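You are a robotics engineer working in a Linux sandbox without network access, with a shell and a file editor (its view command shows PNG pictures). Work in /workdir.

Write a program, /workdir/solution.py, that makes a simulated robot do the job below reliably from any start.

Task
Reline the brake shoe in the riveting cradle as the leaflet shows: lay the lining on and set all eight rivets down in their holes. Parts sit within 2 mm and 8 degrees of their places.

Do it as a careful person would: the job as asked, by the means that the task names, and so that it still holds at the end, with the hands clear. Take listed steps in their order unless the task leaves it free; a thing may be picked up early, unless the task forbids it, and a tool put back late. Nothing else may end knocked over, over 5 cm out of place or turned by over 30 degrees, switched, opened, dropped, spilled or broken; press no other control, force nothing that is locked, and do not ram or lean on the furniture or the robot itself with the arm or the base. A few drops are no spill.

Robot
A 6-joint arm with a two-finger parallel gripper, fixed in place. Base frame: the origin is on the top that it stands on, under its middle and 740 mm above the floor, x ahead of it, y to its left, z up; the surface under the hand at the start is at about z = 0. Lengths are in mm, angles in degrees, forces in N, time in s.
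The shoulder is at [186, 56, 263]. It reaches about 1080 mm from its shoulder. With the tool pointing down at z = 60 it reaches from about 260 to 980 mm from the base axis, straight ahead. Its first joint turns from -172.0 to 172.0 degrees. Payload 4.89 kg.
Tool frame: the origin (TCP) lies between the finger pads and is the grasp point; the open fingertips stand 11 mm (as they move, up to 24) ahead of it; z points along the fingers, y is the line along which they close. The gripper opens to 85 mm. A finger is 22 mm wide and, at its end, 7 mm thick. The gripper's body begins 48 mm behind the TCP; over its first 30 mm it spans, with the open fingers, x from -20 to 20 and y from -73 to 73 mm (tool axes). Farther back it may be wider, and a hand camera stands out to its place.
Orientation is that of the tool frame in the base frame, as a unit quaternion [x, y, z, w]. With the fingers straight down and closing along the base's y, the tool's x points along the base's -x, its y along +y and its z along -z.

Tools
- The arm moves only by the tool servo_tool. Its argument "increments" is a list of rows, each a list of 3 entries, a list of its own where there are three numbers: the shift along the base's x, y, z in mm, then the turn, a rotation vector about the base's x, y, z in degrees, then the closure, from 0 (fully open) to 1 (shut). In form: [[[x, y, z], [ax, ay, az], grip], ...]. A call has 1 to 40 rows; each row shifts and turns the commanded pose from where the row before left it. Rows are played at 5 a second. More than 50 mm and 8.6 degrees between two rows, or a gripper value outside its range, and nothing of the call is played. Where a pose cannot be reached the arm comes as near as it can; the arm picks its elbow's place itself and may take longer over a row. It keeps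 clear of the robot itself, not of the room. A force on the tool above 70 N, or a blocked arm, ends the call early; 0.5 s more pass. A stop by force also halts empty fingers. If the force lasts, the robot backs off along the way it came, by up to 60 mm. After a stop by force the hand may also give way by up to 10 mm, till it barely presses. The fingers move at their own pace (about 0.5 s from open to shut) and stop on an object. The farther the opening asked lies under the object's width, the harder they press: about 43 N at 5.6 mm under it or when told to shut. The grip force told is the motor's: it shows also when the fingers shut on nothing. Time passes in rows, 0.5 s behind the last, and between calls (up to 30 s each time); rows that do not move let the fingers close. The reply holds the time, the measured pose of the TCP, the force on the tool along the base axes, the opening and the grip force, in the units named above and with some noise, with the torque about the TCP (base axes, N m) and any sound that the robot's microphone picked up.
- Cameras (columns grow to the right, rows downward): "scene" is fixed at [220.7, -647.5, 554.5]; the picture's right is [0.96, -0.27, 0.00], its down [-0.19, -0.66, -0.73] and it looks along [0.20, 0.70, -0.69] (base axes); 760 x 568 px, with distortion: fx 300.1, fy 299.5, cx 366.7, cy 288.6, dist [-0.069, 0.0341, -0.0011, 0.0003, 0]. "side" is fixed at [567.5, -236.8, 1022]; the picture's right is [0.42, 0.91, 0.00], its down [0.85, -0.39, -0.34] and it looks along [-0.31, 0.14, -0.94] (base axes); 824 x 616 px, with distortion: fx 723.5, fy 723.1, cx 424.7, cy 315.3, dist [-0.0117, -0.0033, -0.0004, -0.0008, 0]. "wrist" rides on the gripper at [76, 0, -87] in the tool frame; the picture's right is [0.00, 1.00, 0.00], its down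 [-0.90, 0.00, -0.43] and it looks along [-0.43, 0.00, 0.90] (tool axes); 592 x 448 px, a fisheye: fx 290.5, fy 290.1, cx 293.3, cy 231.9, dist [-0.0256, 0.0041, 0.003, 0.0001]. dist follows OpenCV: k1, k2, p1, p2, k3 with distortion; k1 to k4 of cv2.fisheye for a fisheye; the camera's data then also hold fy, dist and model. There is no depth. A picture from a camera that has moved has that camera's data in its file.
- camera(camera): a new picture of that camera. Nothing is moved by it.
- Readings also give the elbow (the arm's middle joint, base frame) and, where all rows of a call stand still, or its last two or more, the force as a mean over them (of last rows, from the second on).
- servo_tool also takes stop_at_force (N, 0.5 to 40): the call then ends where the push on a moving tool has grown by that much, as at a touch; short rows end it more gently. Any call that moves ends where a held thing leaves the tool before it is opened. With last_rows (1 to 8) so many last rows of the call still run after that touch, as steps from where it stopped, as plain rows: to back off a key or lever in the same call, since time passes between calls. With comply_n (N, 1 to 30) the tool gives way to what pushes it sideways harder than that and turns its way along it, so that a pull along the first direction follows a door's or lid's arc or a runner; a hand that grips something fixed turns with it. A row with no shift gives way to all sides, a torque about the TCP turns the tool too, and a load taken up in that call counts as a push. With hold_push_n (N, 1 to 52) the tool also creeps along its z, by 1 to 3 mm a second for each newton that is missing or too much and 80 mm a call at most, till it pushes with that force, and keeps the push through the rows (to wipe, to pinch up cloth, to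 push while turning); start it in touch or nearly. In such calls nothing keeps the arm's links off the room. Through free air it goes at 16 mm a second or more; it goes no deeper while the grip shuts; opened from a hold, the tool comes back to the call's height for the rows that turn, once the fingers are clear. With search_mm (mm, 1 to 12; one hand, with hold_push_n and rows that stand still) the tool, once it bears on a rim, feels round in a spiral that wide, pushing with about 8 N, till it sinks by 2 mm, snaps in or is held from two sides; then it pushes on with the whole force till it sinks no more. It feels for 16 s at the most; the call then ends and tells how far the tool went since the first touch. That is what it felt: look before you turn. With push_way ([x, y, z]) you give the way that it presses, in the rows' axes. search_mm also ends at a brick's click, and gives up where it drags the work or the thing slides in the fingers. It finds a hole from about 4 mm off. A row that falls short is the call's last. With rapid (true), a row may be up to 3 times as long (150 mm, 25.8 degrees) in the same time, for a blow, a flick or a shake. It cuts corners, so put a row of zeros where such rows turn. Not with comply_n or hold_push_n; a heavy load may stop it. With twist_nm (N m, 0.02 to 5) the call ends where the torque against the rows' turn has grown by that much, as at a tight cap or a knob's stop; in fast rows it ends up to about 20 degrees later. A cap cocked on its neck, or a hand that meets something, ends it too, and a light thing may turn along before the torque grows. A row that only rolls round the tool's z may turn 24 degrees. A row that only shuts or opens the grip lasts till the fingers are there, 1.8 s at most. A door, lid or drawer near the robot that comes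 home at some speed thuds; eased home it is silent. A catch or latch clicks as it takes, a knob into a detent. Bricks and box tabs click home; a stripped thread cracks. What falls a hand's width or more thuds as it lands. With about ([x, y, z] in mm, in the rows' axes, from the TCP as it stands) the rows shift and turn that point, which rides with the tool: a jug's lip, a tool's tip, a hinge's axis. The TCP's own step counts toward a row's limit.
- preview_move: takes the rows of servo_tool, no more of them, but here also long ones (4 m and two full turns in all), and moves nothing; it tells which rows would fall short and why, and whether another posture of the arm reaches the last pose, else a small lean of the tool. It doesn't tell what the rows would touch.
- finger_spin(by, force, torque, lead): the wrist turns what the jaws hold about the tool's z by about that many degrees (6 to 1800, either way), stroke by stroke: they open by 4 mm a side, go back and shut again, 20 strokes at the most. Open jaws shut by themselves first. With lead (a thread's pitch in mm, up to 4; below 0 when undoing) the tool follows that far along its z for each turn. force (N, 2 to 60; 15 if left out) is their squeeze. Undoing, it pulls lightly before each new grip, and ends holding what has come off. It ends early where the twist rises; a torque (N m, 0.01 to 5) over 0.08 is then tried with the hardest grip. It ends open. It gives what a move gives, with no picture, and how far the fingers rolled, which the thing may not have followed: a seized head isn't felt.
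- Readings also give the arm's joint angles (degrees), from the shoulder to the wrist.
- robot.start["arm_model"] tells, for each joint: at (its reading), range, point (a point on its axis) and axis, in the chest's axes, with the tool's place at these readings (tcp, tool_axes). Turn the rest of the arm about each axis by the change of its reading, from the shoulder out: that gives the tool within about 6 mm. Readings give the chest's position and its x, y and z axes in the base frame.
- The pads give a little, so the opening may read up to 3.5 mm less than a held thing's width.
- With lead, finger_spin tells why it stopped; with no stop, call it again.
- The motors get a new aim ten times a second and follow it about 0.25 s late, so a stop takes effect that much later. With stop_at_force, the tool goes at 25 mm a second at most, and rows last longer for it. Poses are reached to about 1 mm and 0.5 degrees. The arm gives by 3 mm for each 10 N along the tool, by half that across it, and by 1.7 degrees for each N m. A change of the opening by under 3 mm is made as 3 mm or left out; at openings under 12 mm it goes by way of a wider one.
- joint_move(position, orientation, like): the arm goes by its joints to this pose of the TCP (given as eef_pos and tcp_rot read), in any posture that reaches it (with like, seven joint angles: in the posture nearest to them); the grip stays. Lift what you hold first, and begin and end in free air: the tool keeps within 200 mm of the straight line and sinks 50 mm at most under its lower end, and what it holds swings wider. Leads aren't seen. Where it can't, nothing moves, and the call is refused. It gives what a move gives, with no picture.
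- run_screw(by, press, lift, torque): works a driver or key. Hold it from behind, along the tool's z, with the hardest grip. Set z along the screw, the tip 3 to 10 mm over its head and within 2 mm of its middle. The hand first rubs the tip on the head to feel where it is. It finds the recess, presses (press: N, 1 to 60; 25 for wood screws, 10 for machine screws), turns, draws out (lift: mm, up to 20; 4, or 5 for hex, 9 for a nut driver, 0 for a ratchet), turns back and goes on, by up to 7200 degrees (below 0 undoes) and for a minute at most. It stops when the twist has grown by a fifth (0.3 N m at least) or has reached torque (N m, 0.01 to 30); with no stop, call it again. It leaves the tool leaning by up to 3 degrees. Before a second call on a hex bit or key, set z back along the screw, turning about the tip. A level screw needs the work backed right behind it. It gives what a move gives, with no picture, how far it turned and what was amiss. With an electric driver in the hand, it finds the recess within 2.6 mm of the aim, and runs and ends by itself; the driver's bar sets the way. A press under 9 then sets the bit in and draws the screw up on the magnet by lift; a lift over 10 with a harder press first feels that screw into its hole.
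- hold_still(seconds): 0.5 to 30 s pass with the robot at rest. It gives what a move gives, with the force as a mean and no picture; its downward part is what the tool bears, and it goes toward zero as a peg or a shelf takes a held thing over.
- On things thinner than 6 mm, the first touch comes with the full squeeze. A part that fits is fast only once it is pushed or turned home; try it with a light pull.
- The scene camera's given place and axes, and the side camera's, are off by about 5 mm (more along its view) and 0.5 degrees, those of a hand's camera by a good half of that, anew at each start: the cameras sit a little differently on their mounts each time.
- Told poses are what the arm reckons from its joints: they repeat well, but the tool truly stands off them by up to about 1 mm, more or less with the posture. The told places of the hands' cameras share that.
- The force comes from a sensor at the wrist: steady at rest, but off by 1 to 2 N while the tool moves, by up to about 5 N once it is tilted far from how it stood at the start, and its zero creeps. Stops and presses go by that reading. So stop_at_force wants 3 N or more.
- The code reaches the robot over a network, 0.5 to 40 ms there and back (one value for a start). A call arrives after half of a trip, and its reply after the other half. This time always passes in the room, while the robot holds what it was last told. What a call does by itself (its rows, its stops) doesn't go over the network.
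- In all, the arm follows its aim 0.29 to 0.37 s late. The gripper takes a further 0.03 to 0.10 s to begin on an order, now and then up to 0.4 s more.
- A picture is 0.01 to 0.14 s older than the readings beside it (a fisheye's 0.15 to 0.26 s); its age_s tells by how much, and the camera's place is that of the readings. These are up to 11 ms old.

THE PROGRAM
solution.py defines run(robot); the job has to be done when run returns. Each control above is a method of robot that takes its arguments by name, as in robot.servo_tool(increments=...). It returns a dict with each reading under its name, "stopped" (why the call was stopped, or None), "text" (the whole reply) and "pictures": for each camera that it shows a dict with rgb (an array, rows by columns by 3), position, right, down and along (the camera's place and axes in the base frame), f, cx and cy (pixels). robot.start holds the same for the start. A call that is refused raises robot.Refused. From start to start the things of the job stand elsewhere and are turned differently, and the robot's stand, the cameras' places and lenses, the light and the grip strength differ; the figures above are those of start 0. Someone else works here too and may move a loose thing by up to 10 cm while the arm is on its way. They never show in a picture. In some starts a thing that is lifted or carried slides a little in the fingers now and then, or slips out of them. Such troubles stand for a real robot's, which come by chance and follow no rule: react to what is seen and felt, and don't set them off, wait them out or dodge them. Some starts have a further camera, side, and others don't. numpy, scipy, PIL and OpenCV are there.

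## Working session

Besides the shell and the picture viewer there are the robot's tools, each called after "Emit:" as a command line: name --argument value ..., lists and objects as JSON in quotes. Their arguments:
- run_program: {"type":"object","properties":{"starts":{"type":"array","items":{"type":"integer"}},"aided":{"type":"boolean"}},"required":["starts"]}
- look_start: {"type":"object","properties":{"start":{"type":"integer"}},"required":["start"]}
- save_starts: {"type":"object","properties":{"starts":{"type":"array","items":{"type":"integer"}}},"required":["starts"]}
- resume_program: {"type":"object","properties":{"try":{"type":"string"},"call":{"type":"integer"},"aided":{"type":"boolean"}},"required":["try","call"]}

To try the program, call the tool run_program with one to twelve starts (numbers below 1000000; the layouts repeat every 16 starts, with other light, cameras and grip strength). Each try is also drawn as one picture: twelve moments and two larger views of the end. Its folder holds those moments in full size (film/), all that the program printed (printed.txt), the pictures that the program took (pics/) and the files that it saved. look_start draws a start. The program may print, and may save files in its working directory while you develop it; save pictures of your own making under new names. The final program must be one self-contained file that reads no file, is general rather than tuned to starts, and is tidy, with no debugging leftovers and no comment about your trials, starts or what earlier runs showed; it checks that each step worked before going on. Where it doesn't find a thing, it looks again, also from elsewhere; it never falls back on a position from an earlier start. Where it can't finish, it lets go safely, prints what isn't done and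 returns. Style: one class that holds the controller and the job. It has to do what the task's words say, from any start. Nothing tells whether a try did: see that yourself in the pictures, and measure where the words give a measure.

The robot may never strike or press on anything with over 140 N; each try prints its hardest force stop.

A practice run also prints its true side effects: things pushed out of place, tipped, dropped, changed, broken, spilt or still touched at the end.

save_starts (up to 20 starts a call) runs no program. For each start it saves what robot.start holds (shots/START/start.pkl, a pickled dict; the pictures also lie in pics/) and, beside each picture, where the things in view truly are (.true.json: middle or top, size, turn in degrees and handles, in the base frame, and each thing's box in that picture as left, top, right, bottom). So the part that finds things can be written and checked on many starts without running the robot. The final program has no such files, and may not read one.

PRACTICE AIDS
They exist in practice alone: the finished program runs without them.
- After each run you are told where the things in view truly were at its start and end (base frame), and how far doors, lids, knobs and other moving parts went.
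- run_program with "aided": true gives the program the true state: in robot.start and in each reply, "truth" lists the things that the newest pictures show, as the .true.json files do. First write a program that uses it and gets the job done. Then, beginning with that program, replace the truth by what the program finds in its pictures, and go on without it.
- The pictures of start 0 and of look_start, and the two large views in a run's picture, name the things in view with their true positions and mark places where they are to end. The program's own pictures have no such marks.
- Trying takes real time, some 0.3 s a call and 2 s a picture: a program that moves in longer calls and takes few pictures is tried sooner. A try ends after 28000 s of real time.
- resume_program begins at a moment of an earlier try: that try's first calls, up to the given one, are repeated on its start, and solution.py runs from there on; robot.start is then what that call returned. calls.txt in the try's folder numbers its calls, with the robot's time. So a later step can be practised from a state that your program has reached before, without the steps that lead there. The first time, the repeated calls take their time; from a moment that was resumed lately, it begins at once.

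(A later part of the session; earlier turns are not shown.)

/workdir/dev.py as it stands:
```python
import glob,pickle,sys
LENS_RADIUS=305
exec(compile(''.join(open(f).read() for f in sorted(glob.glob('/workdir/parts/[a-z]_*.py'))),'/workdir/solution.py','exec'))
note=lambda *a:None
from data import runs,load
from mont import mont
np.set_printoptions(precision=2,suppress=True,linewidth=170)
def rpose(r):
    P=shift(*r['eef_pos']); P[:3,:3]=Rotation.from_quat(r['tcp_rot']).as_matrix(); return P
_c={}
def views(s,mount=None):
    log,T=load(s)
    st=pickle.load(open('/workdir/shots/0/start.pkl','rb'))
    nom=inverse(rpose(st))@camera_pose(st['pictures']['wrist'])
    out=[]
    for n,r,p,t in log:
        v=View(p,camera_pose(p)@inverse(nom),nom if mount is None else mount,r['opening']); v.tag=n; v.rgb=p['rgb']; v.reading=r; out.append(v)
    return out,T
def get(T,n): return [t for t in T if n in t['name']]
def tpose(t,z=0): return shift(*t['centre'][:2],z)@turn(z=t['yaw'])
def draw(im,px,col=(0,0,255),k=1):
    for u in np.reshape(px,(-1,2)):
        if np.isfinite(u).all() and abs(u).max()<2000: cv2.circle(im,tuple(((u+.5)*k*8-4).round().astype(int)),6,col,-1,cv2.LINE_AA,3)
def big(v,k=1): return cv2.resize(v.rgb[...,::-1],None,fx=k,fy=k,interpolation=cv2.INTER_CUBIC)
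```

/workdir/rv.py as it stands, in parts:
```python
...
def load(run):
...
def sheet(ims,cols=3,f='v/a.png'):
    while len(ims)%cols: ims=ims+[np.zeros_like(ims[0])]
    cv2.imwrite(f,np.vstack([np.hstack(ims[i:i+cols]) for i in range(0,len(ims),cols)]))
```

```bash
cd /workdir; cat parts/m_motion.py parts/f_grips.py
```

```text
# ---------------------------------------------------------------- the job

class Reliner:
    """The controller, what it knows of the bench, and the job."""

    def __init__(self, robot):
        self.robot = robot
        self.reading = robot.start
        self.aim = self.pose()
        self.opening = FULL_OPENING
        self.held = None
        self.told_mount = inverse(self.aim) @ camera_pose(robot.start["pictures"]["wrist"])
        self.mount = self.told_mount
        self.cradle = self.lining = self.leaflet = self.depot = None
        self.boards = []
        self.rivets = []
        self.doubts = []
        self.attempt, self.mishaps = self.aim, []
        self.searches = self.lap = 0
        self.lining_laid = False
        self.seated = [False] * len(HOLES)

    # ------------------------------------------------------------ moving

    def pose(self):
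        pose = shift(*self.reading["eef_pos"])
        pose[:3, :3] = Rotation.from_quat(self.reading["tcp_rot"]).as_matrix()
        return pose

    def flipped(self):
        return self.reading["joint angles"][5] < 0

    def joints(self):
        return joints_of(self.aim[None], self.flipped())[0]

    def lag(self):
        """What has to be added to an aim nearby for the hand to get there."""
        return self.aim @ inverse(self.pose())

    def rows(self, poses):
        grip = float(np.clip(1 - self.opening / FULL_OPENING, 0, 1))
        steps = map(difference, [self.aim, *poses[:-1]], poses)
        return [[move.tolist(), spin.tolist(), grip] for move, spin in steps]

    def play(self, poses, rest=1, **guard):
        """Run through the poses, a row each. Tell whether a touch ended a guarded move."""
        poses = list(poses) + [poses[-1]] * rest
        for first in range(0, len(poses), 40):
            part = poses[first:first + 40]
            try:
                self.reading = self.robot.servo_tool(increments=self.rows(part), **guard)
            except self.robot.Refused as refusal:
                raise Trouble(f"a move was refused: {refusal}") from refusal
            move, spin = map(np.linalg.norm, difference(part[-1], self.pose()))
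            stopped, astray = self.reading["stopped"], move > 6 or spin > 3
            short = "out of reach" in self.reading["text"]
            self.aim = self.pose() if stopped or astray or short else part[-1]
            if self.held and self.reading["opening"] < self.held.width / 5:
                self.doubts.append(self.aim[:3, 3])
                self.held = None
                raise Trouble("a part slipped out of the fingers")
            if stopped and guard or "hold_push_n" in guard:
                return True
            if stopped or astray or short and (spin > 1.2 or guard and move > 1.5):
                raise Trouble(stopped or "the arm fell short of its aim")
        return False

    def line(self, goal, step=15.0, **guard):
        return self.play(between(self.aim, goal, step, 6.0), **guard)

    def feel_round(self):
        """Press the held part down and feel round in a spiral till it sinks."""
        self.play([self.aim], rest=2, hold_push_n=10, search_mm=4, push_way=[0, 0, -1])
        self.aim = self.pose()

    def grip(self, opening):
        self.opening = opening
        self.play([self.aim], rest=3)
        return self.reading["opening"]

    def let_go(self, opening, way):
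        self.held = None
        self.grip(opening)
        self.line(shift(*way * 32) @ self.aim, 8)

    def solids(self):
        """Everything known to stand on the bench."""
        solids = [part for rivet in self.rivets for part in rivet_solids(rivet.pose)]
        solids += [part for board in self.boards for part in board_solids(*board)]
        if self.cradle is not None:
            solids += cradle_solids(self.cradle)
        if self.lining is not None:
            solids += arch_solids(self.lining, LINING_RADIUS)
        if self.leaflet is not None:
            return solids + leaflet_solids(self.leaflet)
        return solids + [upright_solid(np.eye(4), (-900, 900), (-900, 900), UNKNOWN_HEIGHT)]

    def distance(self, points):
        """How far points are from the bench and its things."""
        distance = points[..., 2].copy()
        for obstacle in self.solids():
            np.minimum(distance, solid_distance(points, obstacle), out=distance)
        return distance

    def room(self, poses, spheres):
        """For each pose, the least distance of the spheres from the bench and its things."""
        points = carry(poses.reshape(-1, 4, 4), spheres[:, :3])
        return (self.distance(points) - spheres[:, 3]).min(1).reshape(poses.shape[:-2])

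    def arm_room(self, joints, spheres):
        """For each posture, the room left to the robot itself, and between wrist and things."""
        wrists = self.distance(arm_of(joints)[2]).min(1) - WRIST_RADIUS
        return np.minimum(body_room(joints, spheres), wrists)

    def bulk(self):
        """The hand and what it holds, as spheres."""
        if self.held:
            return np.vstack([hand_spheres(self.held.width), self.held.spheres()])
        return np.vstack([hand_spheres(self.reading["opening"]), hand_spheres(self.opening)])

    def effort(self, ways):
        """A cost for each run of poses, with the wrist plain and flipped.

        Far from here, leaning or cramped costs more; so does flipping with a part in the hand,
        and so does whatever is like an attempt that went wrong.
        """
        costs, burden = [], lean_of(ways[:, 0]) / 5
        for mishap in self.mishaps:
            change = inverse(mishap) @ ways[:, 0]
            near = np.linalg.norm(change[:, :3, 3], axis=1) < 45
            burden += 4 * (near & (change[:, 0, 0] > 0.8))
        for flipped in (False, True):
            joints = joints_of(ways.reshape(-1, 4, 4), flipped)
            body = self.arm_room(joints, hand_spheres(30)).reshape(ways.shape[:2]).min(1)
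            cost = (np.abs(joints[::ways.shape[1]] - self.joints()).max(1) / 60
                    + burden + np.maximum(15 - body, 0) / 4 + 3 * np.maximum(-body, 0)
                    + (flipped != self.flipped()) * (10 if self.held else 1))
            costs.append(np.where(body > -8, cost, np.inf))
        return np.array(costs)

    def draw_back(self):
        """Take the hand away from the things, and then from the robot's body, if it is close."""
        self.opening = self.opening if self.held else max(self.opening, RELEASE_OPENING)
        spheres = self.bulk()
        with suppress(Trouble):
            poses = np.array([self.aim, self.aim @ shift(z=-30), shift(z=30) @ self.aim])
            room = self.room(poses, spheres)
            if room[0] < 15:
                self.line(poses[room.argmax()], 8)
        with suppress(Trouble):
            if body_room(self.joints()[None], spheres)[0] < 0:
                steps = product((0, -18, 18), repeat=3)
                poses = np.array([shift(*step) @ self.aim for step in steps])
                body = body_room(joints_of(poses, self.flipped()), spheres)
                self.line(poses[np.minimum(body, self.room(poses, spheres)).argmax()], 8)

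    def in_reach(self, poses):
        """Ask the robot whether it can run through these poses."""
        try:
            reply = self.robot.preview_move(increments=self.rows(poses))
        except self.robot.Refused:
            return False
        return "fall short" not in reply["text"]

    def route(self, goal, beyond=()):
        """Poses to a posture, and on through those beyond, clear of everything; or None."""
        start, spheres = self.joints(), self.bulk()

        def rooms(joints):
            return np.array([self.room(arm_of(joints)[0], spheres).min(),
                             self.arm_room(joints, spheres).min()])

        @cache
        def free(here, there):
            return (rooms(sweep(here, there, 3)) >= least).all()

        def length(stops):
            places = arm_of(np.array(stops))[0][:, :3, 3]
            return np.linalg.norm(np.diff(places, axis=0), axis=1).sum()

        least = np.minimum(rooms(np.array([start, goal])) - 2, (15.0, 0.0))
        if rooms(goal[None])[0] < 0:
            return None
        outs, backs = perches(start), perches(goal)
        paths = [[outs[0], out, back, backs[0], *map(tuple, beyond)]
                 for out, back in product(outs, backs)]
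        for stops in sorted(paths, key=length):
            legs = [leg for leg in pairwise(stops) if leg[0] != leg[1]]
            if all(free(*leg) for leg in legs[::-1]):
                postures = [posture for leg in legs for posture in (*sweep(*leg), leg[1])]
                return arm_of(np.array(postures or [goal]))[0]
        return None

    def flip(self):
        """Turn the wrist over, well above the bench; tell whether there was room for that."""
        now = self.joints()
        for swing in sorted(range(-60, 61, 15), key=abs):
            stops = np.c_[[now[0] + swing] * 2, WRIST_FLIP, [np.clip(now[5], -120, 120)] * 2]
            first, last = stops[::-1] if self.flipped() else stops
            roomy = self.room(arm_of(sweep(first, last))[0], self.bulk()).min() > 45
            if roomy and (poses := self.route(first, [last])) is not None:
                note("flip")
                self.play(poses)
                return True
        return False

    def travel(self, ways, costs=0.0):
        """Go to the start of the cheapest run of poses that the arm can do; give its number."""
        ways = np.array(ways)
        starts = np.array([joints_of(ways[:, 0], flipped) for flipped in (False, True)])
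        costs = costs + np.zeros((2, len(ways)))
        for _ in range(14):
            totals = costs + self.effort(ways)
            choice = np.unravel_index(totals.argmin(), totals.shape)
            if not np.isfinite(totals[choice]):
                break
            if choice[0] != self.flipped():
                if not self.flip():
                    costs[choice[0]] = np.inf
                continue
            poses = self.route(starts[choice])
            if poses is not None:
                few = poses[::-(len(poses) // 30 + 1)][::-1]
                if self.in_reach([*few, *ways[choice[1], 1:]]):
                    self.cost = totals[choice]
                    self.attempt = ways[choice[1], 0]
                    self.play(poses)
                    return choice[1]
            note("way refused", poses is None, starts[choice], totals[choice])
            costs[np.abs(starts - starts[choice]).max(2) < 20] += 1.5
            costs[choice] = np.inf
        raise Trouble("the arm finds no free way")


# ---------------------------------------------------------------- ways to hold the parts

@dataclass
class Held:
    """A part in the hand: its pose in the tool frame, its width, and the tries left with it."""
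    pose: np.ndarray
    width: float
    tries: int = 2

    def is_rivet(self):
        return self.width < LINING_HALF_WIDTH

    def spheres(self):
        if self.is_rivet():
            return np.c_[carry(self.pose, [(0, 0, -17), (0, 0, -2)]), (6, 8)]
        return np.array([[*carry(self.pose @ on_arch(LINING_RADIUS, angle, side), (0, 0, -6)), 10]
                         for angle in range(-30, 31, 6) for side in (-20, 20)])


def rivet_hold(tilt):
    """A rivet in the tool frame, held by its head and tilted so much about the closing line.

    The head sits near the pads' leading edge or corner, so that most of the shank sticks out.
    """
    slope = max(abs(np.tan(np.radians(tilt))), 1e-3)
    from_tip, from_edge = min(3.3 + slope / 2, 4.3), min(3.3 + 0.5 / slope, PAD_HALF_WIDTH)
    across = -np.sign(tilt) * (PAD_HALF_WIDTH - from_edge)
    return (shift(across, 0, fingertip(2 * HEAD_RADIUS) - from_tip) @ turn(y=180.0 - tilt)
            @ shift(z=HEAD_THICK / 2))


def rivet_holds(tilt):
    """The ways to take a rivet that leans so much by its head, as its poses in the tool frame."""
    if tilt < 25:
        return [rivet_hold(angle) for angle in (0, 10, -10, 20, -20, 30)]
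    holds = [rivet_hold(tilt + lean) for lean in (-30, -20, -10, -4, 0, 6)]
    return holds + [turn(z=180) @ hold for hold in holds]


def pinches(rivet):
    """All ways in which the pads meet a rivet from opposite sides: poses, openings and costs.

    Lengthwise, a pad has to reach past the middle of the shank's end, or it rides up the shank.
    """
    def contact(points, among, side):
        reach = np.where(among, side * points[..., 1], -99)
        touching = reach > reach.max(1, keepdims=True) - 0.6
        return (points * touching[..., None]).sum(1) / touching.sum(1, keepdims=True), touching

    shank = [ring(SHANK_RADIUS, -depth, 12) for depth in range(6, 22, 3)]
    skin = np.vstack([ring(HEAD_RADIUS, -depth) for depth in (0, HEAD_THICK)] + shank)
    leans = [(np.eye(4), 3)] + [(turn(*spin), 15) for lean in (12, 24, 36, 48)
                                for spin in ring(lean, 0, 12)[1:]]
    turns = np.array([turn(z=heading(rivet[:3, 2])) @ lean @ hand_pose((0, 0, 0), yaw)
                      for lean, step in leans for yaw in range(0, 360, step)])
    grasps, openings, costs = [], [], []
    for along, across, depth in product((-1.5, -10, -16), (0, -4, 4, -7, 7), (3.3, 4.5, 6)):
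        tips = shift(*carry(rivet, (0, 0, along))) @ turns @ shift(across, 0, depth)
        points = carry(inverse(tips), carry(rivet, skin))
        margin = np.minimum(PAD_HALF_WIDTH - np.abs(points[..., 0]), -points[..., 2])
        (left, on_left), (right, on_right) = (contact(points, margin > 0, side) for side in (1, -1))
        high, low = (contact(points, margin > -1.5, side)[0][:, 1] for side in (1, -1))
        cover = np.minimum((margin * on_left).max(1), (margin * on_right).max(1))
        skew = np.degrees(np.arccos(np.clip(unit(left - right)[:, 1], -1, 1)))
        tips[:, :3, 3] += tips[:, :3, 1] * (high + low)[:, None] / 2
        rides_up = (high - low > 18) & (margin[:, -len(shank[-1]):].mean(1) < 0.5)
        good = (cover > 1) & (skew < 35) & ~rides_up
        grasps.append(tips[good] @ shift(z=-fingertip(2 * HEAD_RADIUS)))
        openings.append(3 * np.ceil(np.maximum(high - low + 5, 14)[good] / 3))
        costs.append((skew / 4 + 5 * np.maximum(3 - cover, 0))[good])
    return map(np.concatenate, (grasps, openings, costs))


def lining_hold(tilt, angle, spin):
    """The lining in the tool frame, held across its arch with the fingertips clear of the shoe."""
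    reach = LINING_THICK - 2 - PAD_HALF_WIDTH * abs(np.sin(np.radians(tilt)))
    return (shift(z=fingertip(2 * LINING_HALF_WIDTH)) @ turn(y=180.0 - tilt) @ shift(z=reach)
            @ inverse(on_arch(LINING_RADIUS, angle)) @ turn(z=spin))


def lean_of(poses):
    """How far the tool is from pointing straight down."""
    return np.degrees(np.arccos(np.clip(-poses[..., 2, 2], -1, 1)))
```

View /workdir/runs/040_start2/film.png

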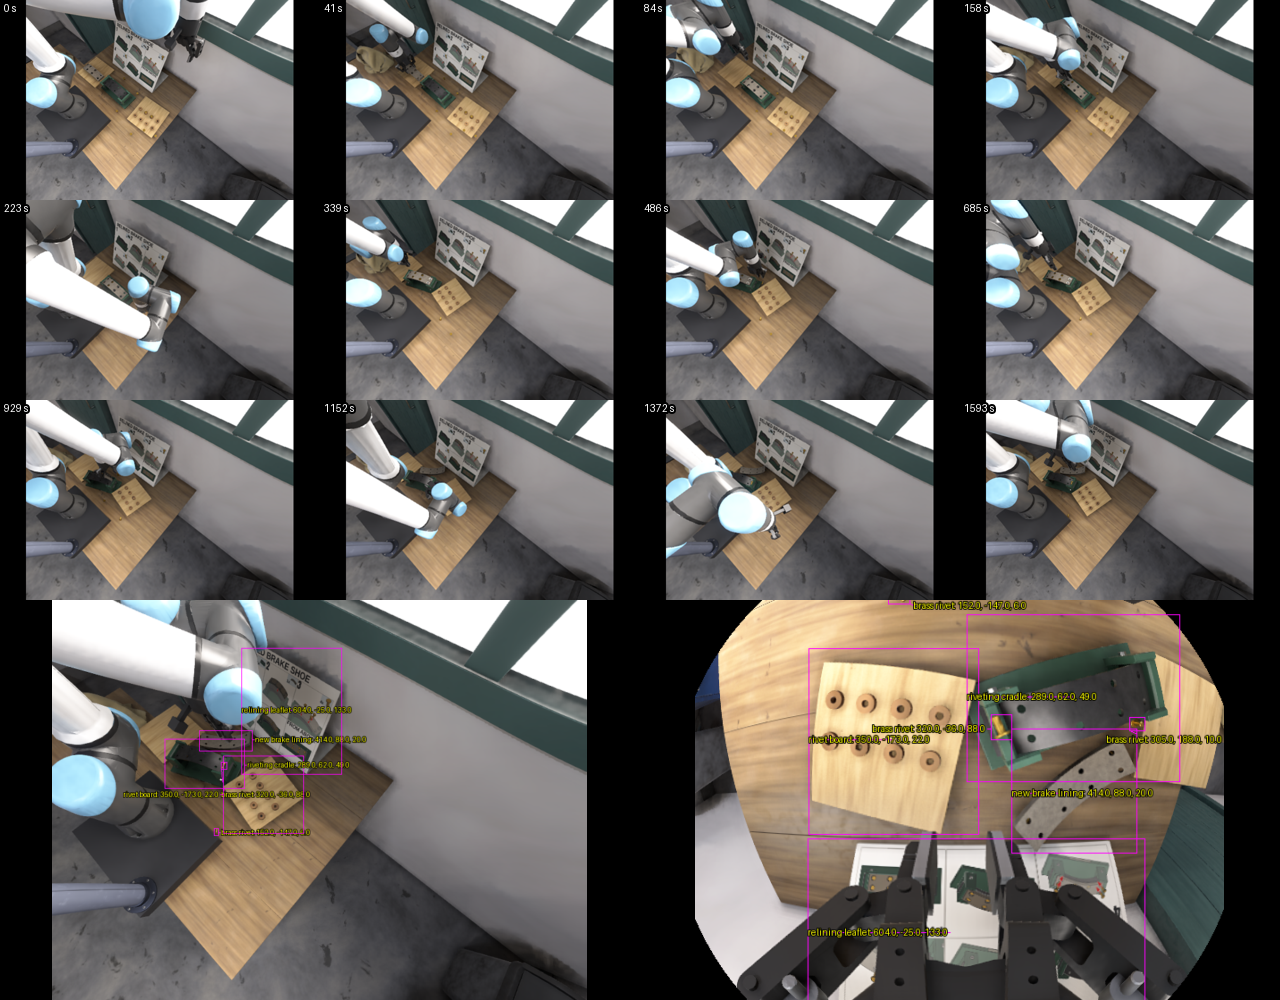

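```bash
cd /workdir; sed -n 190,212p runs/040_start2/calls.txt | cut -c1-260; echo; cat rep.sh; ./rep.sh 040_start2 "^(c)?(19[2-9]|20[0-9]) " 420 | head -60; head -c 600 runs/040_start2/replies.txt
```

```text
190 291.0 s servo_tool
191 291.0 s camera
192 319.7 s preview_move
193 322.2 s servo_tool
194 322.2 s camera
195 323.8 s servo_tool
196 325.7 s servo_tool
197 327.4 s servo_tool
198 329.3 s servo_tool
199 330.2 s preview_move
200 334.5 s servo_tool
201 334.5 s camera
202 335.6 s servo_tool
203 336.4 s preview_move
204 338.5 s servo_tool
205 338.5 s camera
206 340.0 s servo_tool
207 342.3 s servo_tool
208 344.0 s servo_tool
209 345.9 s servo_tool
210 346.5 s preview_move
211 348.1 s servo_tool
212 348.1 s camera

#!/bin/bash
# rep.sh RUN regex
grep "^c\($2\) " runs/$1/replies.txt | sed 's/joint angles.*chest axes: \[\[[^]]*\], \[[^]]*\], \[[^]]*\]\]//; s/tcp_rot[^;]*;//; s/moment[^;]*;//; s/mean force[^;]*;//; s/grip_force[^;]*;//; s/time_s[^;]*;//' | cut -c1-${3:-300}
c1 servo_tool 2 [0.0 0.0 6.2] {} | time_s: 1.1 ; eef_pos: [539.6, -355.0, 384.7] ; tcp_rot: [0.0, 1.0, 0.0, 0.0] ; force: [-0.3, 0.0, -0.5] ; moment: [0.0, -0.04, 0.0] ; opening: 85.3 ; grip_force: 0.0 ; joint angles: [-49.5, 12.6, 0.0, 84.9, 97.5, 90.0, -49.5] ; elbow: [124.9, -66.0, 678.0] ; joints allow a turn about the tool's z of: [220.0, -120.0] ; chest position: [0.0, 0.0, 262.8] ; chest axes: [[1.0, 0.0, 0.0], [0.0, 1.0, 0.0], [0.0, 0.0, 1.0]]
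c2 preview_move 13 [-139.6 354.7 -5.0] {} | every row is in reach
c3 servo_tool 14 [-139.6 354.7 -5.0] {} | time_s: 4.7 ; eef_pos: [399.9, -0.5,
```

```bash
cd /workdir; cat mo.py; cat rv.py; ls runs/040_start2/pics | head -10; ls runs/040_start2/pics | wc -l
```

```text
import sys,cv2,numpy as np
ims=[]
for a in sys.argv[1:]:
    s,ns=a.split(':')
    for n in ns.split(','):
        im=cv2.imread(f'runs/{s}/pics/{int(n):03d}_wrist.png')[90:390,120:470]
        im=cv2.resize(im,None,fx=1.15,fy=1.15,interpolation=cv2.INTER_CUBIC)
        cv2.putText(im,f'{s[4:]} {n}',(5,18),0,.55,(0,255,0),2); ims.append(im)
while len(ims)%4: ims.append(ims[0]*0)
cv2.imwrite('v/a.png',np.vstack([np.hstack(ims[i:i+4]) for i in range(0,len(ims),4)]))
"""helpers to inspect a run's views"""
import pickle,glob,sys,numpy as np,cv2
from dev import *
def load(run):
    d=sorted(glob.glob('/workdir/runs/%03d_*'%run if isinstance(run,int) else '/workdir/runs/'+run))
    d=d[0]
    V,mount,cradle,lining,leaflet,boards=pickle.load(open(d+'/views.pkl','rb'))
    class Lazy:
        def __len__(s): return len(V)
        def __getitem__(s,i):
            if isinstance(i,slice): return [s[k] for k in range(*i.indices(len(V)))]
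            p,h,o,t,tr=V[i]; v=View(p,h,mount,o); v.rgb=p['rgb']; v.t=t; v.truth=tr; return v
    return Lazy(),dict(mount=mount,cradle=cradle,lining=lining,leaflet=leaflet,boards=boards)
def crop(v,point,r=60,K=4,draws=(),label=None):
    im=big(v,K)
    for px,col in draws: draw(im,px,col,K)
    c=v.project(np.array(point,float)).round().astype(int)
    im=cv2.copyMakeBorder(im,r*K*2,r*K*2,r*K*2,r*K*2,cv2.BORDER_CONSTANT)
    c=np.clip(c,[-r,-r],[592+r,448+r])
    im=im[(c[1]+r)*K:(c[1]+3*r)*K,(c[0]+r)*K:(c[0]+3*r)*K].copy()
    if label: cv2.putText(im,str(label),(5,20),0,.6,(0,255,0),2)
    return im
def sheet(ims,cols=3,f='v/a.png'):
    while len(ims)%cols: ims=ims+[np.zeros_like(ims[0])]
    cv2.imwrite(f,np.vstack([np.hstack(ims[i:i+cols]) for i in range(0,len(ims),cols)]))
000_scene.json
000_scene.png
000_side.json
000_side.png
000_wrist.json
000_wrist.png
004_wrist.json
004_wrist.png
008_wrist.json
008_wrist.png
416
```

```bash
cd /workdir; ./rep.sh 040_start2 "19[2-9]\|20[0-9]" 330; cat > /tmp/x.py <<'E'
import sys; sys.path.insert(0,'/workdir')
from rv import *
V,m=load('040_start2')
ims=[]
for i in (37,40,41,42):
    pass
import cv2
ims=[cv2.cvtColor(V[i].rgb,cv2.COLOR_RGB2BGR) for i in (39,40,41,42)]
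sheet(ims,2)
for i in (39,40,41,42):
    print(i,V[i].t,[(t['name'],t['centre']) for t in V[i].truth or [] if 'rivet' not in t['name'] or 'board' in t['name'] or 'cradle' in t['name']])
E
python3 /tmp/x.py
```

```text
c192 preview_move 9 [10.0 -199.6 -124.4] {} | every row is in reach
c193 servo_tool 9 [10.0 -199.6 -69.4] {} |  eef_pos: [333.7, -312.3, 92.9] ;  force: [0.0, -0.1, 0.2] ;   opening: 24.8 ;  
c194 camera 0  {'camera': 'wrist'} | taken
c195 servo_tool 4 [0.5 0.1 -39.0] {} |  eef_pos: [334.4, -311.9, 54.1] ;  force: [0.1, -0.2, 0.1] ;  opening: 29.6 ;  
c196 servo_tool 6 [0.0 -0.0 -16.0] {'stop_at_force': 8} |  eef_pos: [334.5, -312.3, 37.7] ;  force: [-0.3, -0.7, 0.5] ;  opening: 29.6 ;  
c197 servo_tool 4 [0.0 0.0 0.0] {} |  eef_pos: [334.6, -312.3, 37.9] ;  force: [0.0, -0.6, 1.2] ;   opening: 12.0 ;  
c198 servo_tool 6 [0.0 0.0 35.0] {} |  eef_pos: [334.6, -311.5, 72.6] ;  force: [0.1, -0.7, -3.5] ;  opening: 12.0 ;  
c199 preview_move 18 [-23.7 497.7 -33.4] {} | every row is in reach
c200 servo_tool 18 [-23.7 497.7 6.6] {} |  eef_pos: [310.9, 185.2, 79.8] ;  force: [0.5, -0.4, -0.3] ;   opening: 8.0 ;  
c201 camera 0  {'camera': 'wrist'} | taken
c202 servo_tool 3 [-0.0 -0.0 -28.0] {} |  eef_pos: [311.8, 185.5, 69.7] ;  force: [0.4, 0.2, 0.9] ;  opening: 8.0 ;   ; stops so far: 1, the hardest at 70 N ; stopped in row 3: the force on the tool passed its limit at 70 N (the readings are from after the stop); the commanded pose is now the measured one
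c203 preview_move 7 [2.3 51.5 -30.4] {} | every row is in reach
c204 servo_tool 7 [2.3 51.5 9.6] {} |  eef_pos: [313.7, 236.9, 79.1] ;  force: [0.2, -0.5, -0.2] ;   opening: 8.0 ;   ; stops so far: 1, the hardest at 70 N
c205 camera 0  {'camera': 'wrist'} | taken
c206 servo_tool 3 [-0.0 -0.0 -28.0] {} |  eef_pos: [313.7, 236.9, 51.2] ;  force: [-0.4, -0.6, -0.1] ;  opening: 8.0 ;   ; stops so far: 1, the hardest at 70 N
c207 servo_tool 8 [0.4 -0.0 -12.9] {'stop_at_force': 5} |  eef_pos: [314.1, 237.2, 40.1] ;  force: [-0.4, -0.5, 0.3] ;  opening: 8.0 ;   ; stops so far: 1, the hardest at 70 N ; stopped in row 8: the force on the tool changed by as much as was asked; the commanded pose now lies on the row's line, as far along as the tool got
c208 servo_tool 4 [0.0 0.0 0.0] {} |  eef_pos: [314.1, 237.2, 40.1] ;  force: [0.0, -0.3, 0.2] ;   opening: 23.5 ;   ; stops so far: 1, the hardest at 70 N
c209 servo_tool 6 [-0.0 0.2 32.0] {} |  eef_pos: [314.6, 237.3, 71.7] ;  force: [-0.1, -0.4, 0.1] ;  opening: 23.9 ;   ; stops so far: 1, the hardest at 70 N
39 283.6 [('new brake lining', [309.0, -75.0, 89.0]), ('riveting cradle', [310.0, -75.0, 49.0]), ('relining leaflet', [560.0, -48.0, 133.0]), ('rivet board', [325.0, -350.0, 10.0]), ('lining board', [321.0, 199.0, 6.0])]
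40 291.0 [('new brake lining', [309.0, -75.0, 89.0]), ('riveting cradle', [310.0, -75.0, 49.0]), ('relining leaflet', [560.0, -48.0, 133.0]), ('rivet board', [325.0, -350.0, 10.0]), ('lining board', [321.0, 199.0, 6.0])]
41 322.2 [('new brake lining', [309.0, -75.0, 89.0]), ('rivet board', [325.0, -350.0, 10.0]), ('riveting cradle', [310.0, -75.0, 49.0]), ('relining leaflet', [560.0, -48.0, 133.0])]
42 334.5 [('new brake lining', [292.0, 64.0, 89.0]), ('riveting cradle', [292.0, 64.0, 49.0]), ('lining board', [295.0, 311.0, 6.0]), ('relining leaflet', [604.0, -25.0, 133.0]), ('rivet board', [350.0, -171.0, 22.0]), ('beige shorts', [177.0, 531.0, 36.0])]
```

View /workdir/v/a.png

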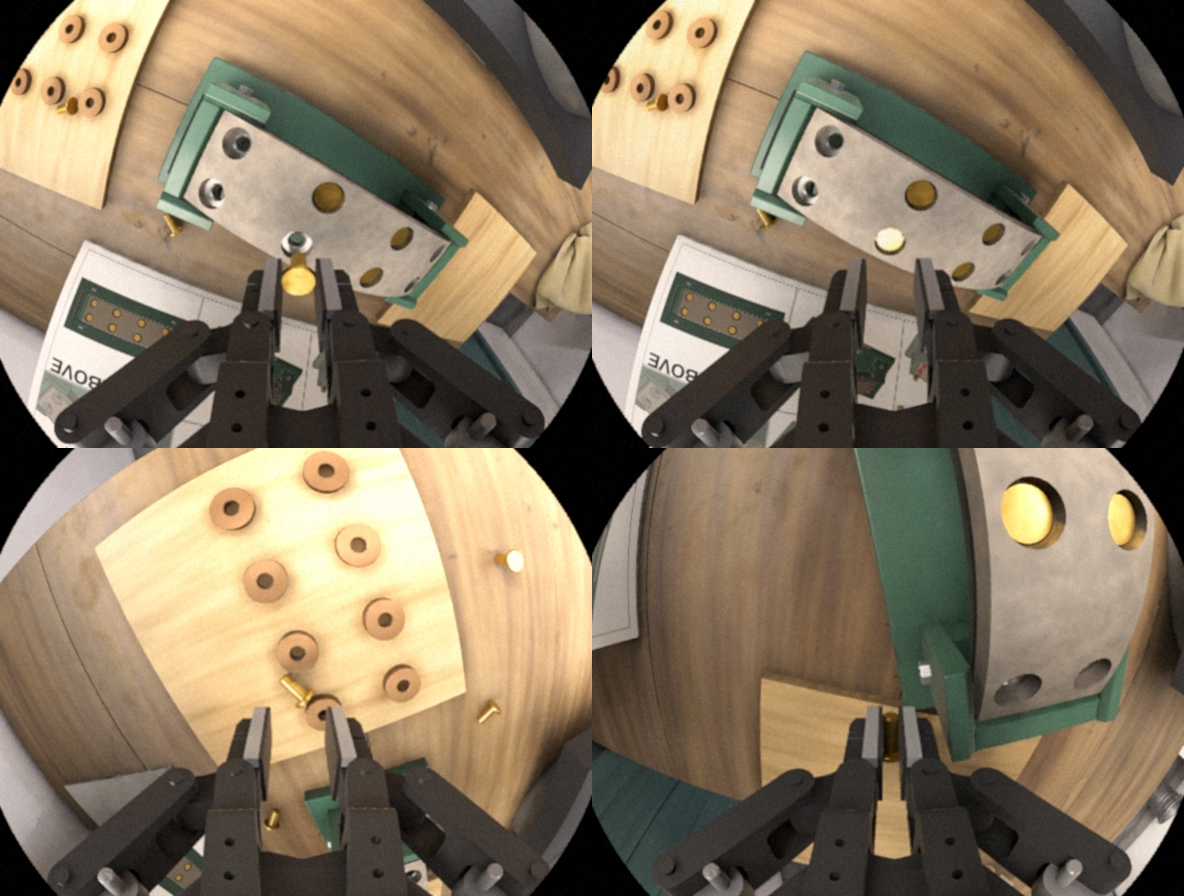

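```bash
cd /workdir; cat > t24.py <<'E'
import glob,re,numpy as np
rows=[]
for f in sorted(glob.glob('runs/0[23]*/replies.txt')+glob.glob('runs/04*/replies.txt')):
    L=[l for l in open(f) if l.startswith('c')]
    def g(l,k):
        m=re.search(r'(?<![a-z_] )(?<![a-z_])'+k+r': \[([^\]]*)\]',l); return np.array(eval(m.group(1))) if m else None
    def op(l):
        m=re.search(r'opening: ([\d.]+)',l); return float(m.group(1)) if m else None
    for i,l in enumerate(L[:-2]):
        if "'stop_at_force': 8" in l and 'servo_tool 4 [0.0 0.0 0.0]' in L[i+1].replace('-0.0','0.0') and 'servo_tool' in L[i+2]:
            m=re.search(r'servo_tool \d+ \[([^\]]*)\]',L[i+2]); mv=np.array(m.group(1).split(),float)
            if not 33<np.linalg.norm(mv)<37: continue
            a,b=g(L[i-1],'force'),g(L[i+2],'force')
            if a is None or b is None: continue
            rows.append((f.split('/')[1],l.split()[0],op(L[i+1]),op(L[i+2]),b-a,b))
R=[r for r in rows if r[2]<30]; N=[r for r in rows if r[2]>=30]
d=np.array([r[4] for r in R]); print(len(R),d.mean(0),d.std(0))
for r in sorted(R,key=lambda r:-np.linalg.norm(r[4]))[:14]: print(r)
d=np.array([r[4] for r in N]); print(len(N),d.mean(0),d.std(0),d[:,2].min(),d[:,2].max())
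for r in sorted(N,key=lambda r:-np.linalg.norm(r[4]))[:5]: print(r)
E
python3 t24.py
```

```text
1087 [-0.0125115  -0.01149954 -0.72833487] [0.38234959 0.45102995 0.44861771]
('027_start38', 'c215', 15.7, 15.7, array([ 0.1, -7.2,  0.6]), array([ 0.6, -7.2,  0.5]))
('040_start2', 'c196', 12.0, 12.0, array([ 0. , -0.5, -3.6]), array([ 0.1, -0.7, -3.5]))
('040_start2', 'c559', 8.0, 8.0, array([ 0. , -0.7, -2.8]), array([-0.8, -1.1, -0.4]))
('030_start12', 'c69', 16.0, 16.0, array([-0.4, -0.2, -2.3]), array([ 0.2, -0.3, -1.2]))
('028_start44', 'c130', 15.9, 15.9, array([-0.5, -0.6, -2.2]), array([ 0. , -0.5, -1.3]))
('025_start15', 'c161', 15.6, 15.6, array([ 1. , -1.5, -1.3]), array([ 1. , -1. , -0.2]))
('038_start91', 'c304', 15.6, 15.6, array([-0.4,  0.5, -2.1]), array([-1.2,  0.7, -0.9]))
('030_start12', 'c214', 15.6, 15.6, array([ 0.6,  0.4, -2. ]), array([ 0.6, -0.4, -1.6]))
('028_start44', 'c100', 15.9, 15.9, array([ 0.2, -0.1, -2.1]), array([ 0.2, -0.7, -0.7]))
('029_start9', 'c329', 15.6, 15.6, array([-0.3,  0.3, -2. ]), array([-0.9, -0.3, -2. ]))
('022_start15', 'c152', 16.0, 16.0, array([-1. , -0.2, -1.7]), array([ 0.3, -0.5, -1.5]))
('027_start37', 'c144', 16.1, 16.1, array([ 0.4,  0.6, -1.8]), array([ 1.1,  0.9, -0.8]))
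('038_start88', 'c69', 15.6, 15.6, array([-1.2,  0.6, -1.4]), array([-0.3,  0.3, -0.4]))
('029_start15', 'c84', 16.0, 16.0, array([-0.7,  0. , -1.8]), array([-0.2, -0.2, -1.5]))
133 [ 0.0406015   0.04511278 -2.67744361] [0.34226965 0.38961445 0.56868355] -4.1000000000000005 0.8
('030_start12', 'c23', 56.0, 56.0, array([ 0.3,  0.4, -4.1]), array([ 0.6,  0.6, -3.2]))
('027_start38', 'c23', 56.0, 56.0, array([ 0.5, -0.4, -3.8]), array([ 0.4,  0. , -3.2]))
('029_start3', 'c23', 55.9, 55.9, array([-0.3,  0.3, -3.8]), array([-0.1, -0.5, -3.2]))
('023_start3', 'c23', 55.9, 55.9, array([ 0.4,  0.1, -3.7]), array([ 0.6, -0.8, -2.9]))
('030_start40', 'c46', 56.0, 56.0, array([ 0. ,  0. , -3.7]), array([ 0.5,  0.5, -3.6]))
```

```bash
cd /workdir; cat parts/n_look.py; grep -v "TRUE\|true slide" runs/040_start1/notes.txt | tail -70 | cut -c1-200
```

```text
    # ------------------------------------------------------------ looking

    def look(self):
        picture = self.robot.camera(camera="wrist")["pictures"]["wrist"]
        hand = camera_pose(picture) @ inverse(self.told_mount)
        return View(picture, hand, self.mount, self.reading["opening"])

    def look_at(self, target, eyes, yaw=None):
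        """A view of the target from one of these places, the earlier ones preferred."""
        outward = unit((target - SHOULDER) * (1, 1, 0))
        places = [(rank + out / 15 + up / 15, eye + out * outward + up * UP)
                  for rank, eye in enumerate(eyes) for out, up in ((0, 0), (40, 0), (80, 30))]
        turns = [hand_pose((0, 0, 0), spin + (yaw or 0), lean)
                 for spin in range(0, 360, 20) for lean in (0, 12, 24, -12, -24)]
        poses, costs = [], []
        for (cost, eye), pose in product(places, turns):
            sight = unit(target - eye) @ pose[:3, :3]
            aside = np.degrees(np.arccos(np.clip(sight @ BEST_SIGHT, -1, 1)))
            if aside < 22:
                poses.append(shift(*eye - pose[:3, :3] @ self.mount[:3, 3]) @ pose)
                askew = 0 if yaw is None else abs(wrap(heading(-pose[:3, 0]) - yaw)) / 5
                costs.append(cost + aside / 8 + askew)
        poses = np.array(poses)
        costs = np.where(self.room(poses, self.bulk()) > 15, costs, np.inf)
        self.travel(poses[:, None], costs)
        return self.look()

    def look_down(self, places, height, openings=()):
        """Views from above these places of the cradle's frame; those out of reach are left out."""
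        views, yaw = [], heading(self.cradle[:3, 1])
        for index, (along, across) in enumerate(places):
            eye = carry(self.cradle, (along, across, height - SHOE_CROWN))
            target = carry(self.cradle, (along, across + height / 8, -SHOE_CROWN))
            if openings:
                self.opening = openings[index]
            with suppress(Trouble):
                views.append(self.look_at(target, [eye], yaw))
        return views

    def look_around(self, point, distance, count=2):
        """Views of a point from well-separated directions."""
        views = []
        for _ in range(count):
            ways = [(turn(z=spin) @ turn(y=slant))[:3, 2]
                    for slant in (20, 35) for spin in range(0, 360, 60)] + [UP]
            ways = [way for way in ways if all(
                way @ unit(view.camera[:3, 3] - point) < 0.88 for view in views)]
            ways.sort(key=lambda way: -way @ unit(carry(self.aim, self.mount[:3, 3]) - point))
            with suppress(Trouble):
                views.append(self.look_at(point, [point + distance * way for way in ways]))
        return views

    def calibrate(self, views):
        """Find how the camera sits on the hand from where the views show the finger pads."""
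        sights = []
        for view in map(copy, views):
            view.hand, view.free = np.eye(4), view.lens
            sights.append((view, pad_outline(view.opening)))
        error = best_nudge(sights[-3:], np.eye(4), (9, 9, 9, 0, 0, 0), 1.0)
        error, support = fit(sights, error, (3, 3, 3, 0.2, 0.2, 0.2))
        note("pads", support, error[:3, 3])
        if support < 0.4:
            raise Trouble("the finger pads are not made out")
        self.mount = inverse(error) @ self.mount
        for view in views:
            view.remount(self.mount)

    def find_cradle(self):
        """Look from high up, from one side after another, till the cradle shows."""
        views = []
        for bearing in (0, 35, -35, 70, -70):
            pose = turn(z=bearing) @ hand_pose((400, 0, 380), 0)
            with suppress(Trouble):
                self.travel([[pose]], [[0.0], [np.inf]])
                views.append(self.look())
                cradle, match = locate(views, cradle_pattern(), np.array([250.0, 0.0]), 520)
                note("cradle", match)
                if match > 0.7:
                    if cradle[:2, 1] @ (cradle[:2, 3] - SHOULDER[:2]) < 0:
                        cradle = cradle @ turn(z=180)
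                    self.cradle = cradle @ shift(z=SHOE_CROWN)
                    return views
        raise Trouble("the cradle is not found")

    def fit_cradle(self, views, span):
        """Place the cradle anew, taking it to be off by so many mm at most."""
        sights = [(view, cradle_outline()) for view in views]
        guess = best_nudge(sights, self.cradle, (span, span, 0, 0, 0, span / 2), 1.5)
        cradle, support = fit(sights, guess, (2, 2, 1, 0, 0, 1))
        note("cradle fit", support, cradle[:3, 3], heading(cradle[:3, 0]))
        if support < 0.4:
            raise Trouble("the cradle is not made out")
        self.cradle = cradle

    def map_bench(self, views):
        """Place the leaflet and the boards."""
        centre = self.cradle[:3, 3]
        leaflet, match = locate(views, leaflet_pattern(), centre, 350, 360)
        note("leaflet", match)
        if match < 0.6:
            raise Trouble("the leaflet is not found")
        self.leaflet, self.boards = leaflet, []
        for half, bushes in ((RIVET_BOARD_HALF, BUSHES), (LINING_BOARD_HALF, ())):
            board, match = locate(views, board_pattern(half, bushes), centre, 420,
                                  360 if bushes else 180, [known[0] for known in self.boards])
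            note("board", match, board[:2, 3])
            if match > 0.6:
                outline = rigid_outline(rectangle(*half, BOARD_TOP))
                sights = [(view, outline) for view in best_views(views, board[:3, 3], 3)]
                board = fit(sights, board, (4, 4, 0, 0, 0, 3), (6, 4, 3, 2))[0]
                self.boards.append((board, half, bushes))

    def grounds_at(self, point):
        """The heights of what a rivet can rest on near this place."""
        tops = [(board, half, BOARD_TOP) for board, half, _ in self.boards]
        tops.append((self.cradle, CRADLE_BASE[:2], CRADLE_BASE[2]))
        for pose, half, top in tops:
            beyond = (np.abs(carry(inverse(pose), point)[:2]) - half).max()
            if beyond < 10:
                return [top] if beyond < -10 else [0.0, top]
        return [0.0]

    def note_rivets(self, views, centre, reach, close):
        """Replace what is known of the loose rivets in a square by what the views show there.

        Close views also show rivets that lean on something or lie on the cradle.
        """
        def inside(point):
            return np.abs(point[:2] - centre[:2]).max() < reach and best_views(views, point)

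        def on_bench(point):
            along, across, _ = carry(inverse(self.leaflet), point)
            in_cradle = np.abs(carry(inverse(self.cradle), point)[:2]) < (108, 33)
            return across < (4 if abs(along) < LEAFLET_HALF[0] else 190) and not in_cradle.all()

        def judged(new):
            """The better of a find and what was known there; None for one that isn't credible."""
            place = new.pose[:3, 3]
            centred = close and np.linalg.norm((place - centre)[:2]) < 40
            sunk = self.distance(carry(new.pose, [(0, 0, -HEAD_THICK / 2)]))[0] < -2
            if sunk or centred and new.score < DUBIOUS_RIVET and not self.lap:
                return None
            new.sure = centred or new.score > FAIR_RIVET and (close or new.pose[2, 2] > 0.9)
            for old in known:
                if np.linalg.norm(old.pose[:3, 3] - place) < 5:
                    new.misses = old.misses
                    return old if old.sure and not new.sure else new
            return new

        known, self.rivets = self.rivets, []
        for index in np.flatnonzero(self.seated):
            views = without_rivet(views, self.hole(index) @ shift(z=-2))
        found = [rivet_near(views, spot, self.grounds_at(spot))
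                 for spot in filter(on_bench, brass_spots(views, centre, reach))]
        if close and len(views) > 1:
            rest = views
            for rivet in sift_rivets(views, found):
                rest = without_rivet(rest, rivet.pose) if rivet.score > FAIR_RIVET else rest
            points = [point for point in brass_bulks(rest, centre, reach)
                      if -7 < self.distance(point[None])[0] < 22
                      and len(best_views(rest, point)) > 1]
            leaning = [rivet_anyhow(best_views(rest, point), point) for point in points[:3]]
            found += [(pose, 0.9 * score) for pose, score in leaning]
        found = [rivet for rivet in map(judged, sift_rivets(views, found)) if rivet]
        self.rivets = found + [old for old in known if not inside(old.pose[:3, 3]) and all(
            np.linalg.norm(old.pose[:3, 3] - new.pose[:3, 3]) > 12 for new in found)]
        note("rivets", [(round(r.score, 2), r.pose[:3, 3].round().astype(int).tolist(),
                         round(r.pose[2, 2], 1)) for r in found])

    def survey_rivets(self, variant):
        """Search the whole bench for loose rivets; each variant looks from other places."""
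        self.opening = FULL_OPENING
        near, far = ((-85, 10), (20, -110), (-130, 60))[variant % 3]
        alongs = np.array([-290, -150, -30, 90, 200, 300, 400]) - 35 * (variant % 3)
        views = self.look_down(list(zip(alongs, cycle((near, far)))), 290)
        if len(views) < 3:
            raise Trouble("the bench cannot be looked over")
        self.map_bench(views)
        self.note_rivets(views, self.cradle[:3, 3], 540, False)

    def search_on(self):
        """Look for more rivets: twice over the whole bench, then closely, a part at a time."""
        self.lap, step = divmod(self.searches, len(SEARCH_PLACES) + 2)
        self.searches += 1
        if self.lap > 2:
            raise Trouble("no further rivet is found")
        if step < 2:
            self.survey_rivets(2 * self.lap + step)
        else:
            along, across = SEARCH_PLACES[step - 2]
            self.search_near(carry(self.cradle, (along - 40 * self.lap, across, 0)))

    def search_near(self, point):
        """Look closely round a place, and note the rivets that are loose or seated there."""
        along, across, _ = np.abs(carry(inverse(self.cradle), point))
        on_cradle = along < 115 and across < 45
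        self.opening = FULL_OPENING
        views = self.look_around(np.r_[point[:2], 90 if on_cradle else 15], 210, 3)
        if along < 200 and across < 130:
            for index in range(len(HOLES)):
                state = self.hole_state(index, views)
                self.seated[index] = state == "seated" if state else self.seated[index]
        self.note_rivets(views, point, 130, True)
1770s c840 #221 flip
1782s c845 #222 rivets ((0.46 (279 -4 23) 0.20))
1782s c845 #222 TROUBLE the arm finds no free way
1810s c854 #225 rivets ((0.66 (279 -2 23) 0.20))
1810s c854 #225 TROUBLE the arm finds no free way
1838s c863 #228 rivets ((0.70 (278 2 23) 0.20))
1838s c863 #228 flip
1865s c865 #228 way refused True [-6.7 9.2 145.1 -14.8 -111.5 152.3] 122.87
1865s c866 #228 way refused False [-6.1 9.5 145.0 -14.8 -111.6 -12.0] 146.70
1865s c867 #228 way refused False [-6.7 9.2 145.1 -14.8 -111.5 -27.7] 157.73
1865s c867 #228 TROUBLE the arm finds no free way
1876s c876 #231 rivets ((0.56 (277 0 23) 0.20))
1876s c876 #231 way refused True [-66.2 11.6 146.8 -30.8 -82.2 115.2] 89.33
1876s c876 #231 way refused True [-66.1 11.9 146.8 -30.5 -82.2 115.3] 98.97
1876s c876 #231 way refused True [-4.6 12.0 142.8 -17.5 -112.8 161.0] 110.68
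1876s c876 #231 way refused True [-66.0 12.2 146.8 -30.1 -82.2 115.4] 114.82
1876s c876 #231 way refused True [-66.2 11.6 146.8 -30.8 -82.2 -64.8] 131.56
1901s c879 #232 pick [277.2 0.1 23.4] match 0.00 [-0.0 -0.5 0.0] [-0.0 -0.0 0.5] cost 153.16 lean 24.00 hold 78.60 [-4.6 12.0 142.8 -17.5 -112.8 -19.0] True 15.00
1901s c879 #232 TROUBLE a rivet is not as it was seen
1921s c890 #235 rivets ((0.55 (278 1 23) 0.20))
1921s c890 #235 way refused True [-65.9 11.6 146.8 -30.7 -82.1 115.7] 98.61
1921s c890 #235 way refused True [-65.8 11.8 146.8 -30.4 -82.1 115.8] 108.47
1921s c890 #235 way refused True [-4.1 12.3 142.6 -17.8 -112.9 161.6] 110.08
1921s c890 #235 way refused True [-65.7 12.2 146.9 -30.0 -82.1 115.9] 120.44
1921s c890 #235 way refused True [-65.9 11.6 146.8 -30.7 -82.1 -64.3] 155.85
1948s c893 #236 pick [277.7 1.1 23.4] match 0.00 [-0.4 0.0 0.0] [-0.0 -0.0 0.6] cost 156.74 lean 24.00 hold 78.60 [-4.1 12.3 142.6 -17.8 -112.9 -18.4] True 15.00
1948s c893 #236 TROUBLE a rivet is not as it was seen
1967s c904 #239 rivets ((0.56 (278 -1 23) 0.20))
1967s c904 #239 TROUBLE the arm finds no free way
1998s c913 #242 rivets ((0.50 (278 1 23) 0.20))
1998s c913 #242 way refused True [-66.5 11.6 146.8 -30.6 -82.1 101.0] 79.36
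1998s c913 #242 way refused True [-66.2 11.4 147.0 -30.6 -82.0 116.3] 102.33
1998s c913 #242 way refused True [-3.9 12.7 142.2 -18.2 -113.0 162.8] 109.80
1998s c913 #242 way refused True [-66.1 11.7 147.0 -30.3 -82.0 116.4] 112.04
1998s c914 #242 way refused False [-66.5 11.6 146.8 -30.6 -82.1 -79.0] 118.66
1998s c914 #242 way refused True [-66.0 12.0 147.0 -29.9 -82.0 116.5] 123.83
1998s c914 #242 way refused True [-66.2 11.4 147.0 -30.6 -82.0 -63.7] 159.86
2024s c917 #243 pick [277.8 0.7 23.4] match 0.00 [-0.8 -0.3 0.0] [-0.0 0.0 2.0] cost 160.22 lean 24.00 hold 78.60 [-3.9 12.7 142.2 -18.2 -113.0 -17.2] True 15.00
2024s c917 #243 TROUBLE a rivet is not as it was seen
2041s c927 #246 rivets ((0.39 (278 1 23) 0.20))
2041s c927 #246 way refused True [-65.9 11.5 146.8 -30.7 -82.1 116.0] 101.12
2041s c927 #246 way refused True [-3.9 12.5 142.4 -18.0 -113.0 162.1] 110.49
2041s c927 #246 way refused True [-65.8 11.8 146.9 -30.4 -82.0 116.1] 111.02
2041s c927 #246 way refused True [-65.7 12.1 146.9 -30.0 -82.0 116.2] 123.03
2069s c930 #247 pick [277.9 1.4 23.4] match 0.00 [-0.1 -0.1 0.0] [0.0 0.0 0.5] cost 163.93 lean 24.00 hold 78.60 [-3.9 12.5 142.4 -18.0 -113.0 -17.9] True 15.00
2069s c930 #247 TROUBLE a rivet is not as it was seen
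2086s c940 #250 rivets ((0.40 (278 1 23) 0.20))
2086s c940 #250 way refused True [-65.4 11.9 146.4 -30.9 -82.2 115.1] 98.63
2086s c940 #250 way refused True [-4.6 11.8 143.0 -17.2 -112.7 159.9] 110.83
2086s c940 #250 way refused True [-65.3 12.1 146.4 -30.6 -82.2 115.2] 113.11
2086s c940 #250 way refused True [-79.4 22.5 145.0 -34.1 -79.5 -80.3] 138.93
2111s c943 #251 pick [278.1 0.9 23.4] match 0.00 [-0.0 -0.2 0.0] [-0.0 -0.0 -2.8] cost 168.50 lean 24.00 hold 78.60 [-4.6 11.8 143.0 -17.2 -112.7 -20.1] True 15.00
2111s c943 #251 TROUBLE a rivet is not as it was seen
2128s c953 #254 rivets ((0.39 (276 2 23) 0.20))
2128s c954 #254 way refused False [12.2 18.5 143.9 -9.7 -125.2 -28.5] 164.99
2128s c954 #254 TROUBLE the arm finds no free way
2157s c963 #257 rivets ((0.53 (277 0 23) 0.20))
2157s c963 #257 way refused True [-25.4 6.5 144.3 -22.3 -99.8 144.3] 55.69
2157s c963 #257 way refused True [-25.5 6.7 144.4 -22.0 -99.8 144.2] 69.23
2157s c963 #257 way refused True [-67.6 11.2 147.4 -30.3 -81.9 102.0] 69.24
2157s c963 #257 way refused True [-67.6 11.5 147.4 -30.0 -81.9 102.1] 88.32
2157s c963 #257 way refused True [-25.6 7.0 144.4 -21.6 -99.8 144.1] 91.73
2157s c963 #257 way refused True [-3.6 13.5 141.5 -19.1 -113.3 165.5] 108.33
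2157s c963 #257 way refused True [-67.5 11.8 147.5 -29.6 -81.9 102.2] 109.40
2157s c963 #257 way refused True [-67.6 11.2 147.4 -30.3 -81.9 -78.0] 116.08
2157s c963 #257 way refused True [-67.1 11.6 147.6 -29.6 -81.8 117.5] 131.50
2186s c966 #258 pick [277.4 -0.5 23.4] match 0.00 [-0.6 -0.4 0.0] [0.0 -0.0 -3.0] cost 132.41 lean 12.00 hold 77.78 [-25.4 6.5 144.3 -22.3 -99.8 -35.7] True 15.00
2186s c966 #258 TROUBLE a rivet is not as it was seen
2190s c968 #258 flip
2202s c973 #259 cpu 834.78
```

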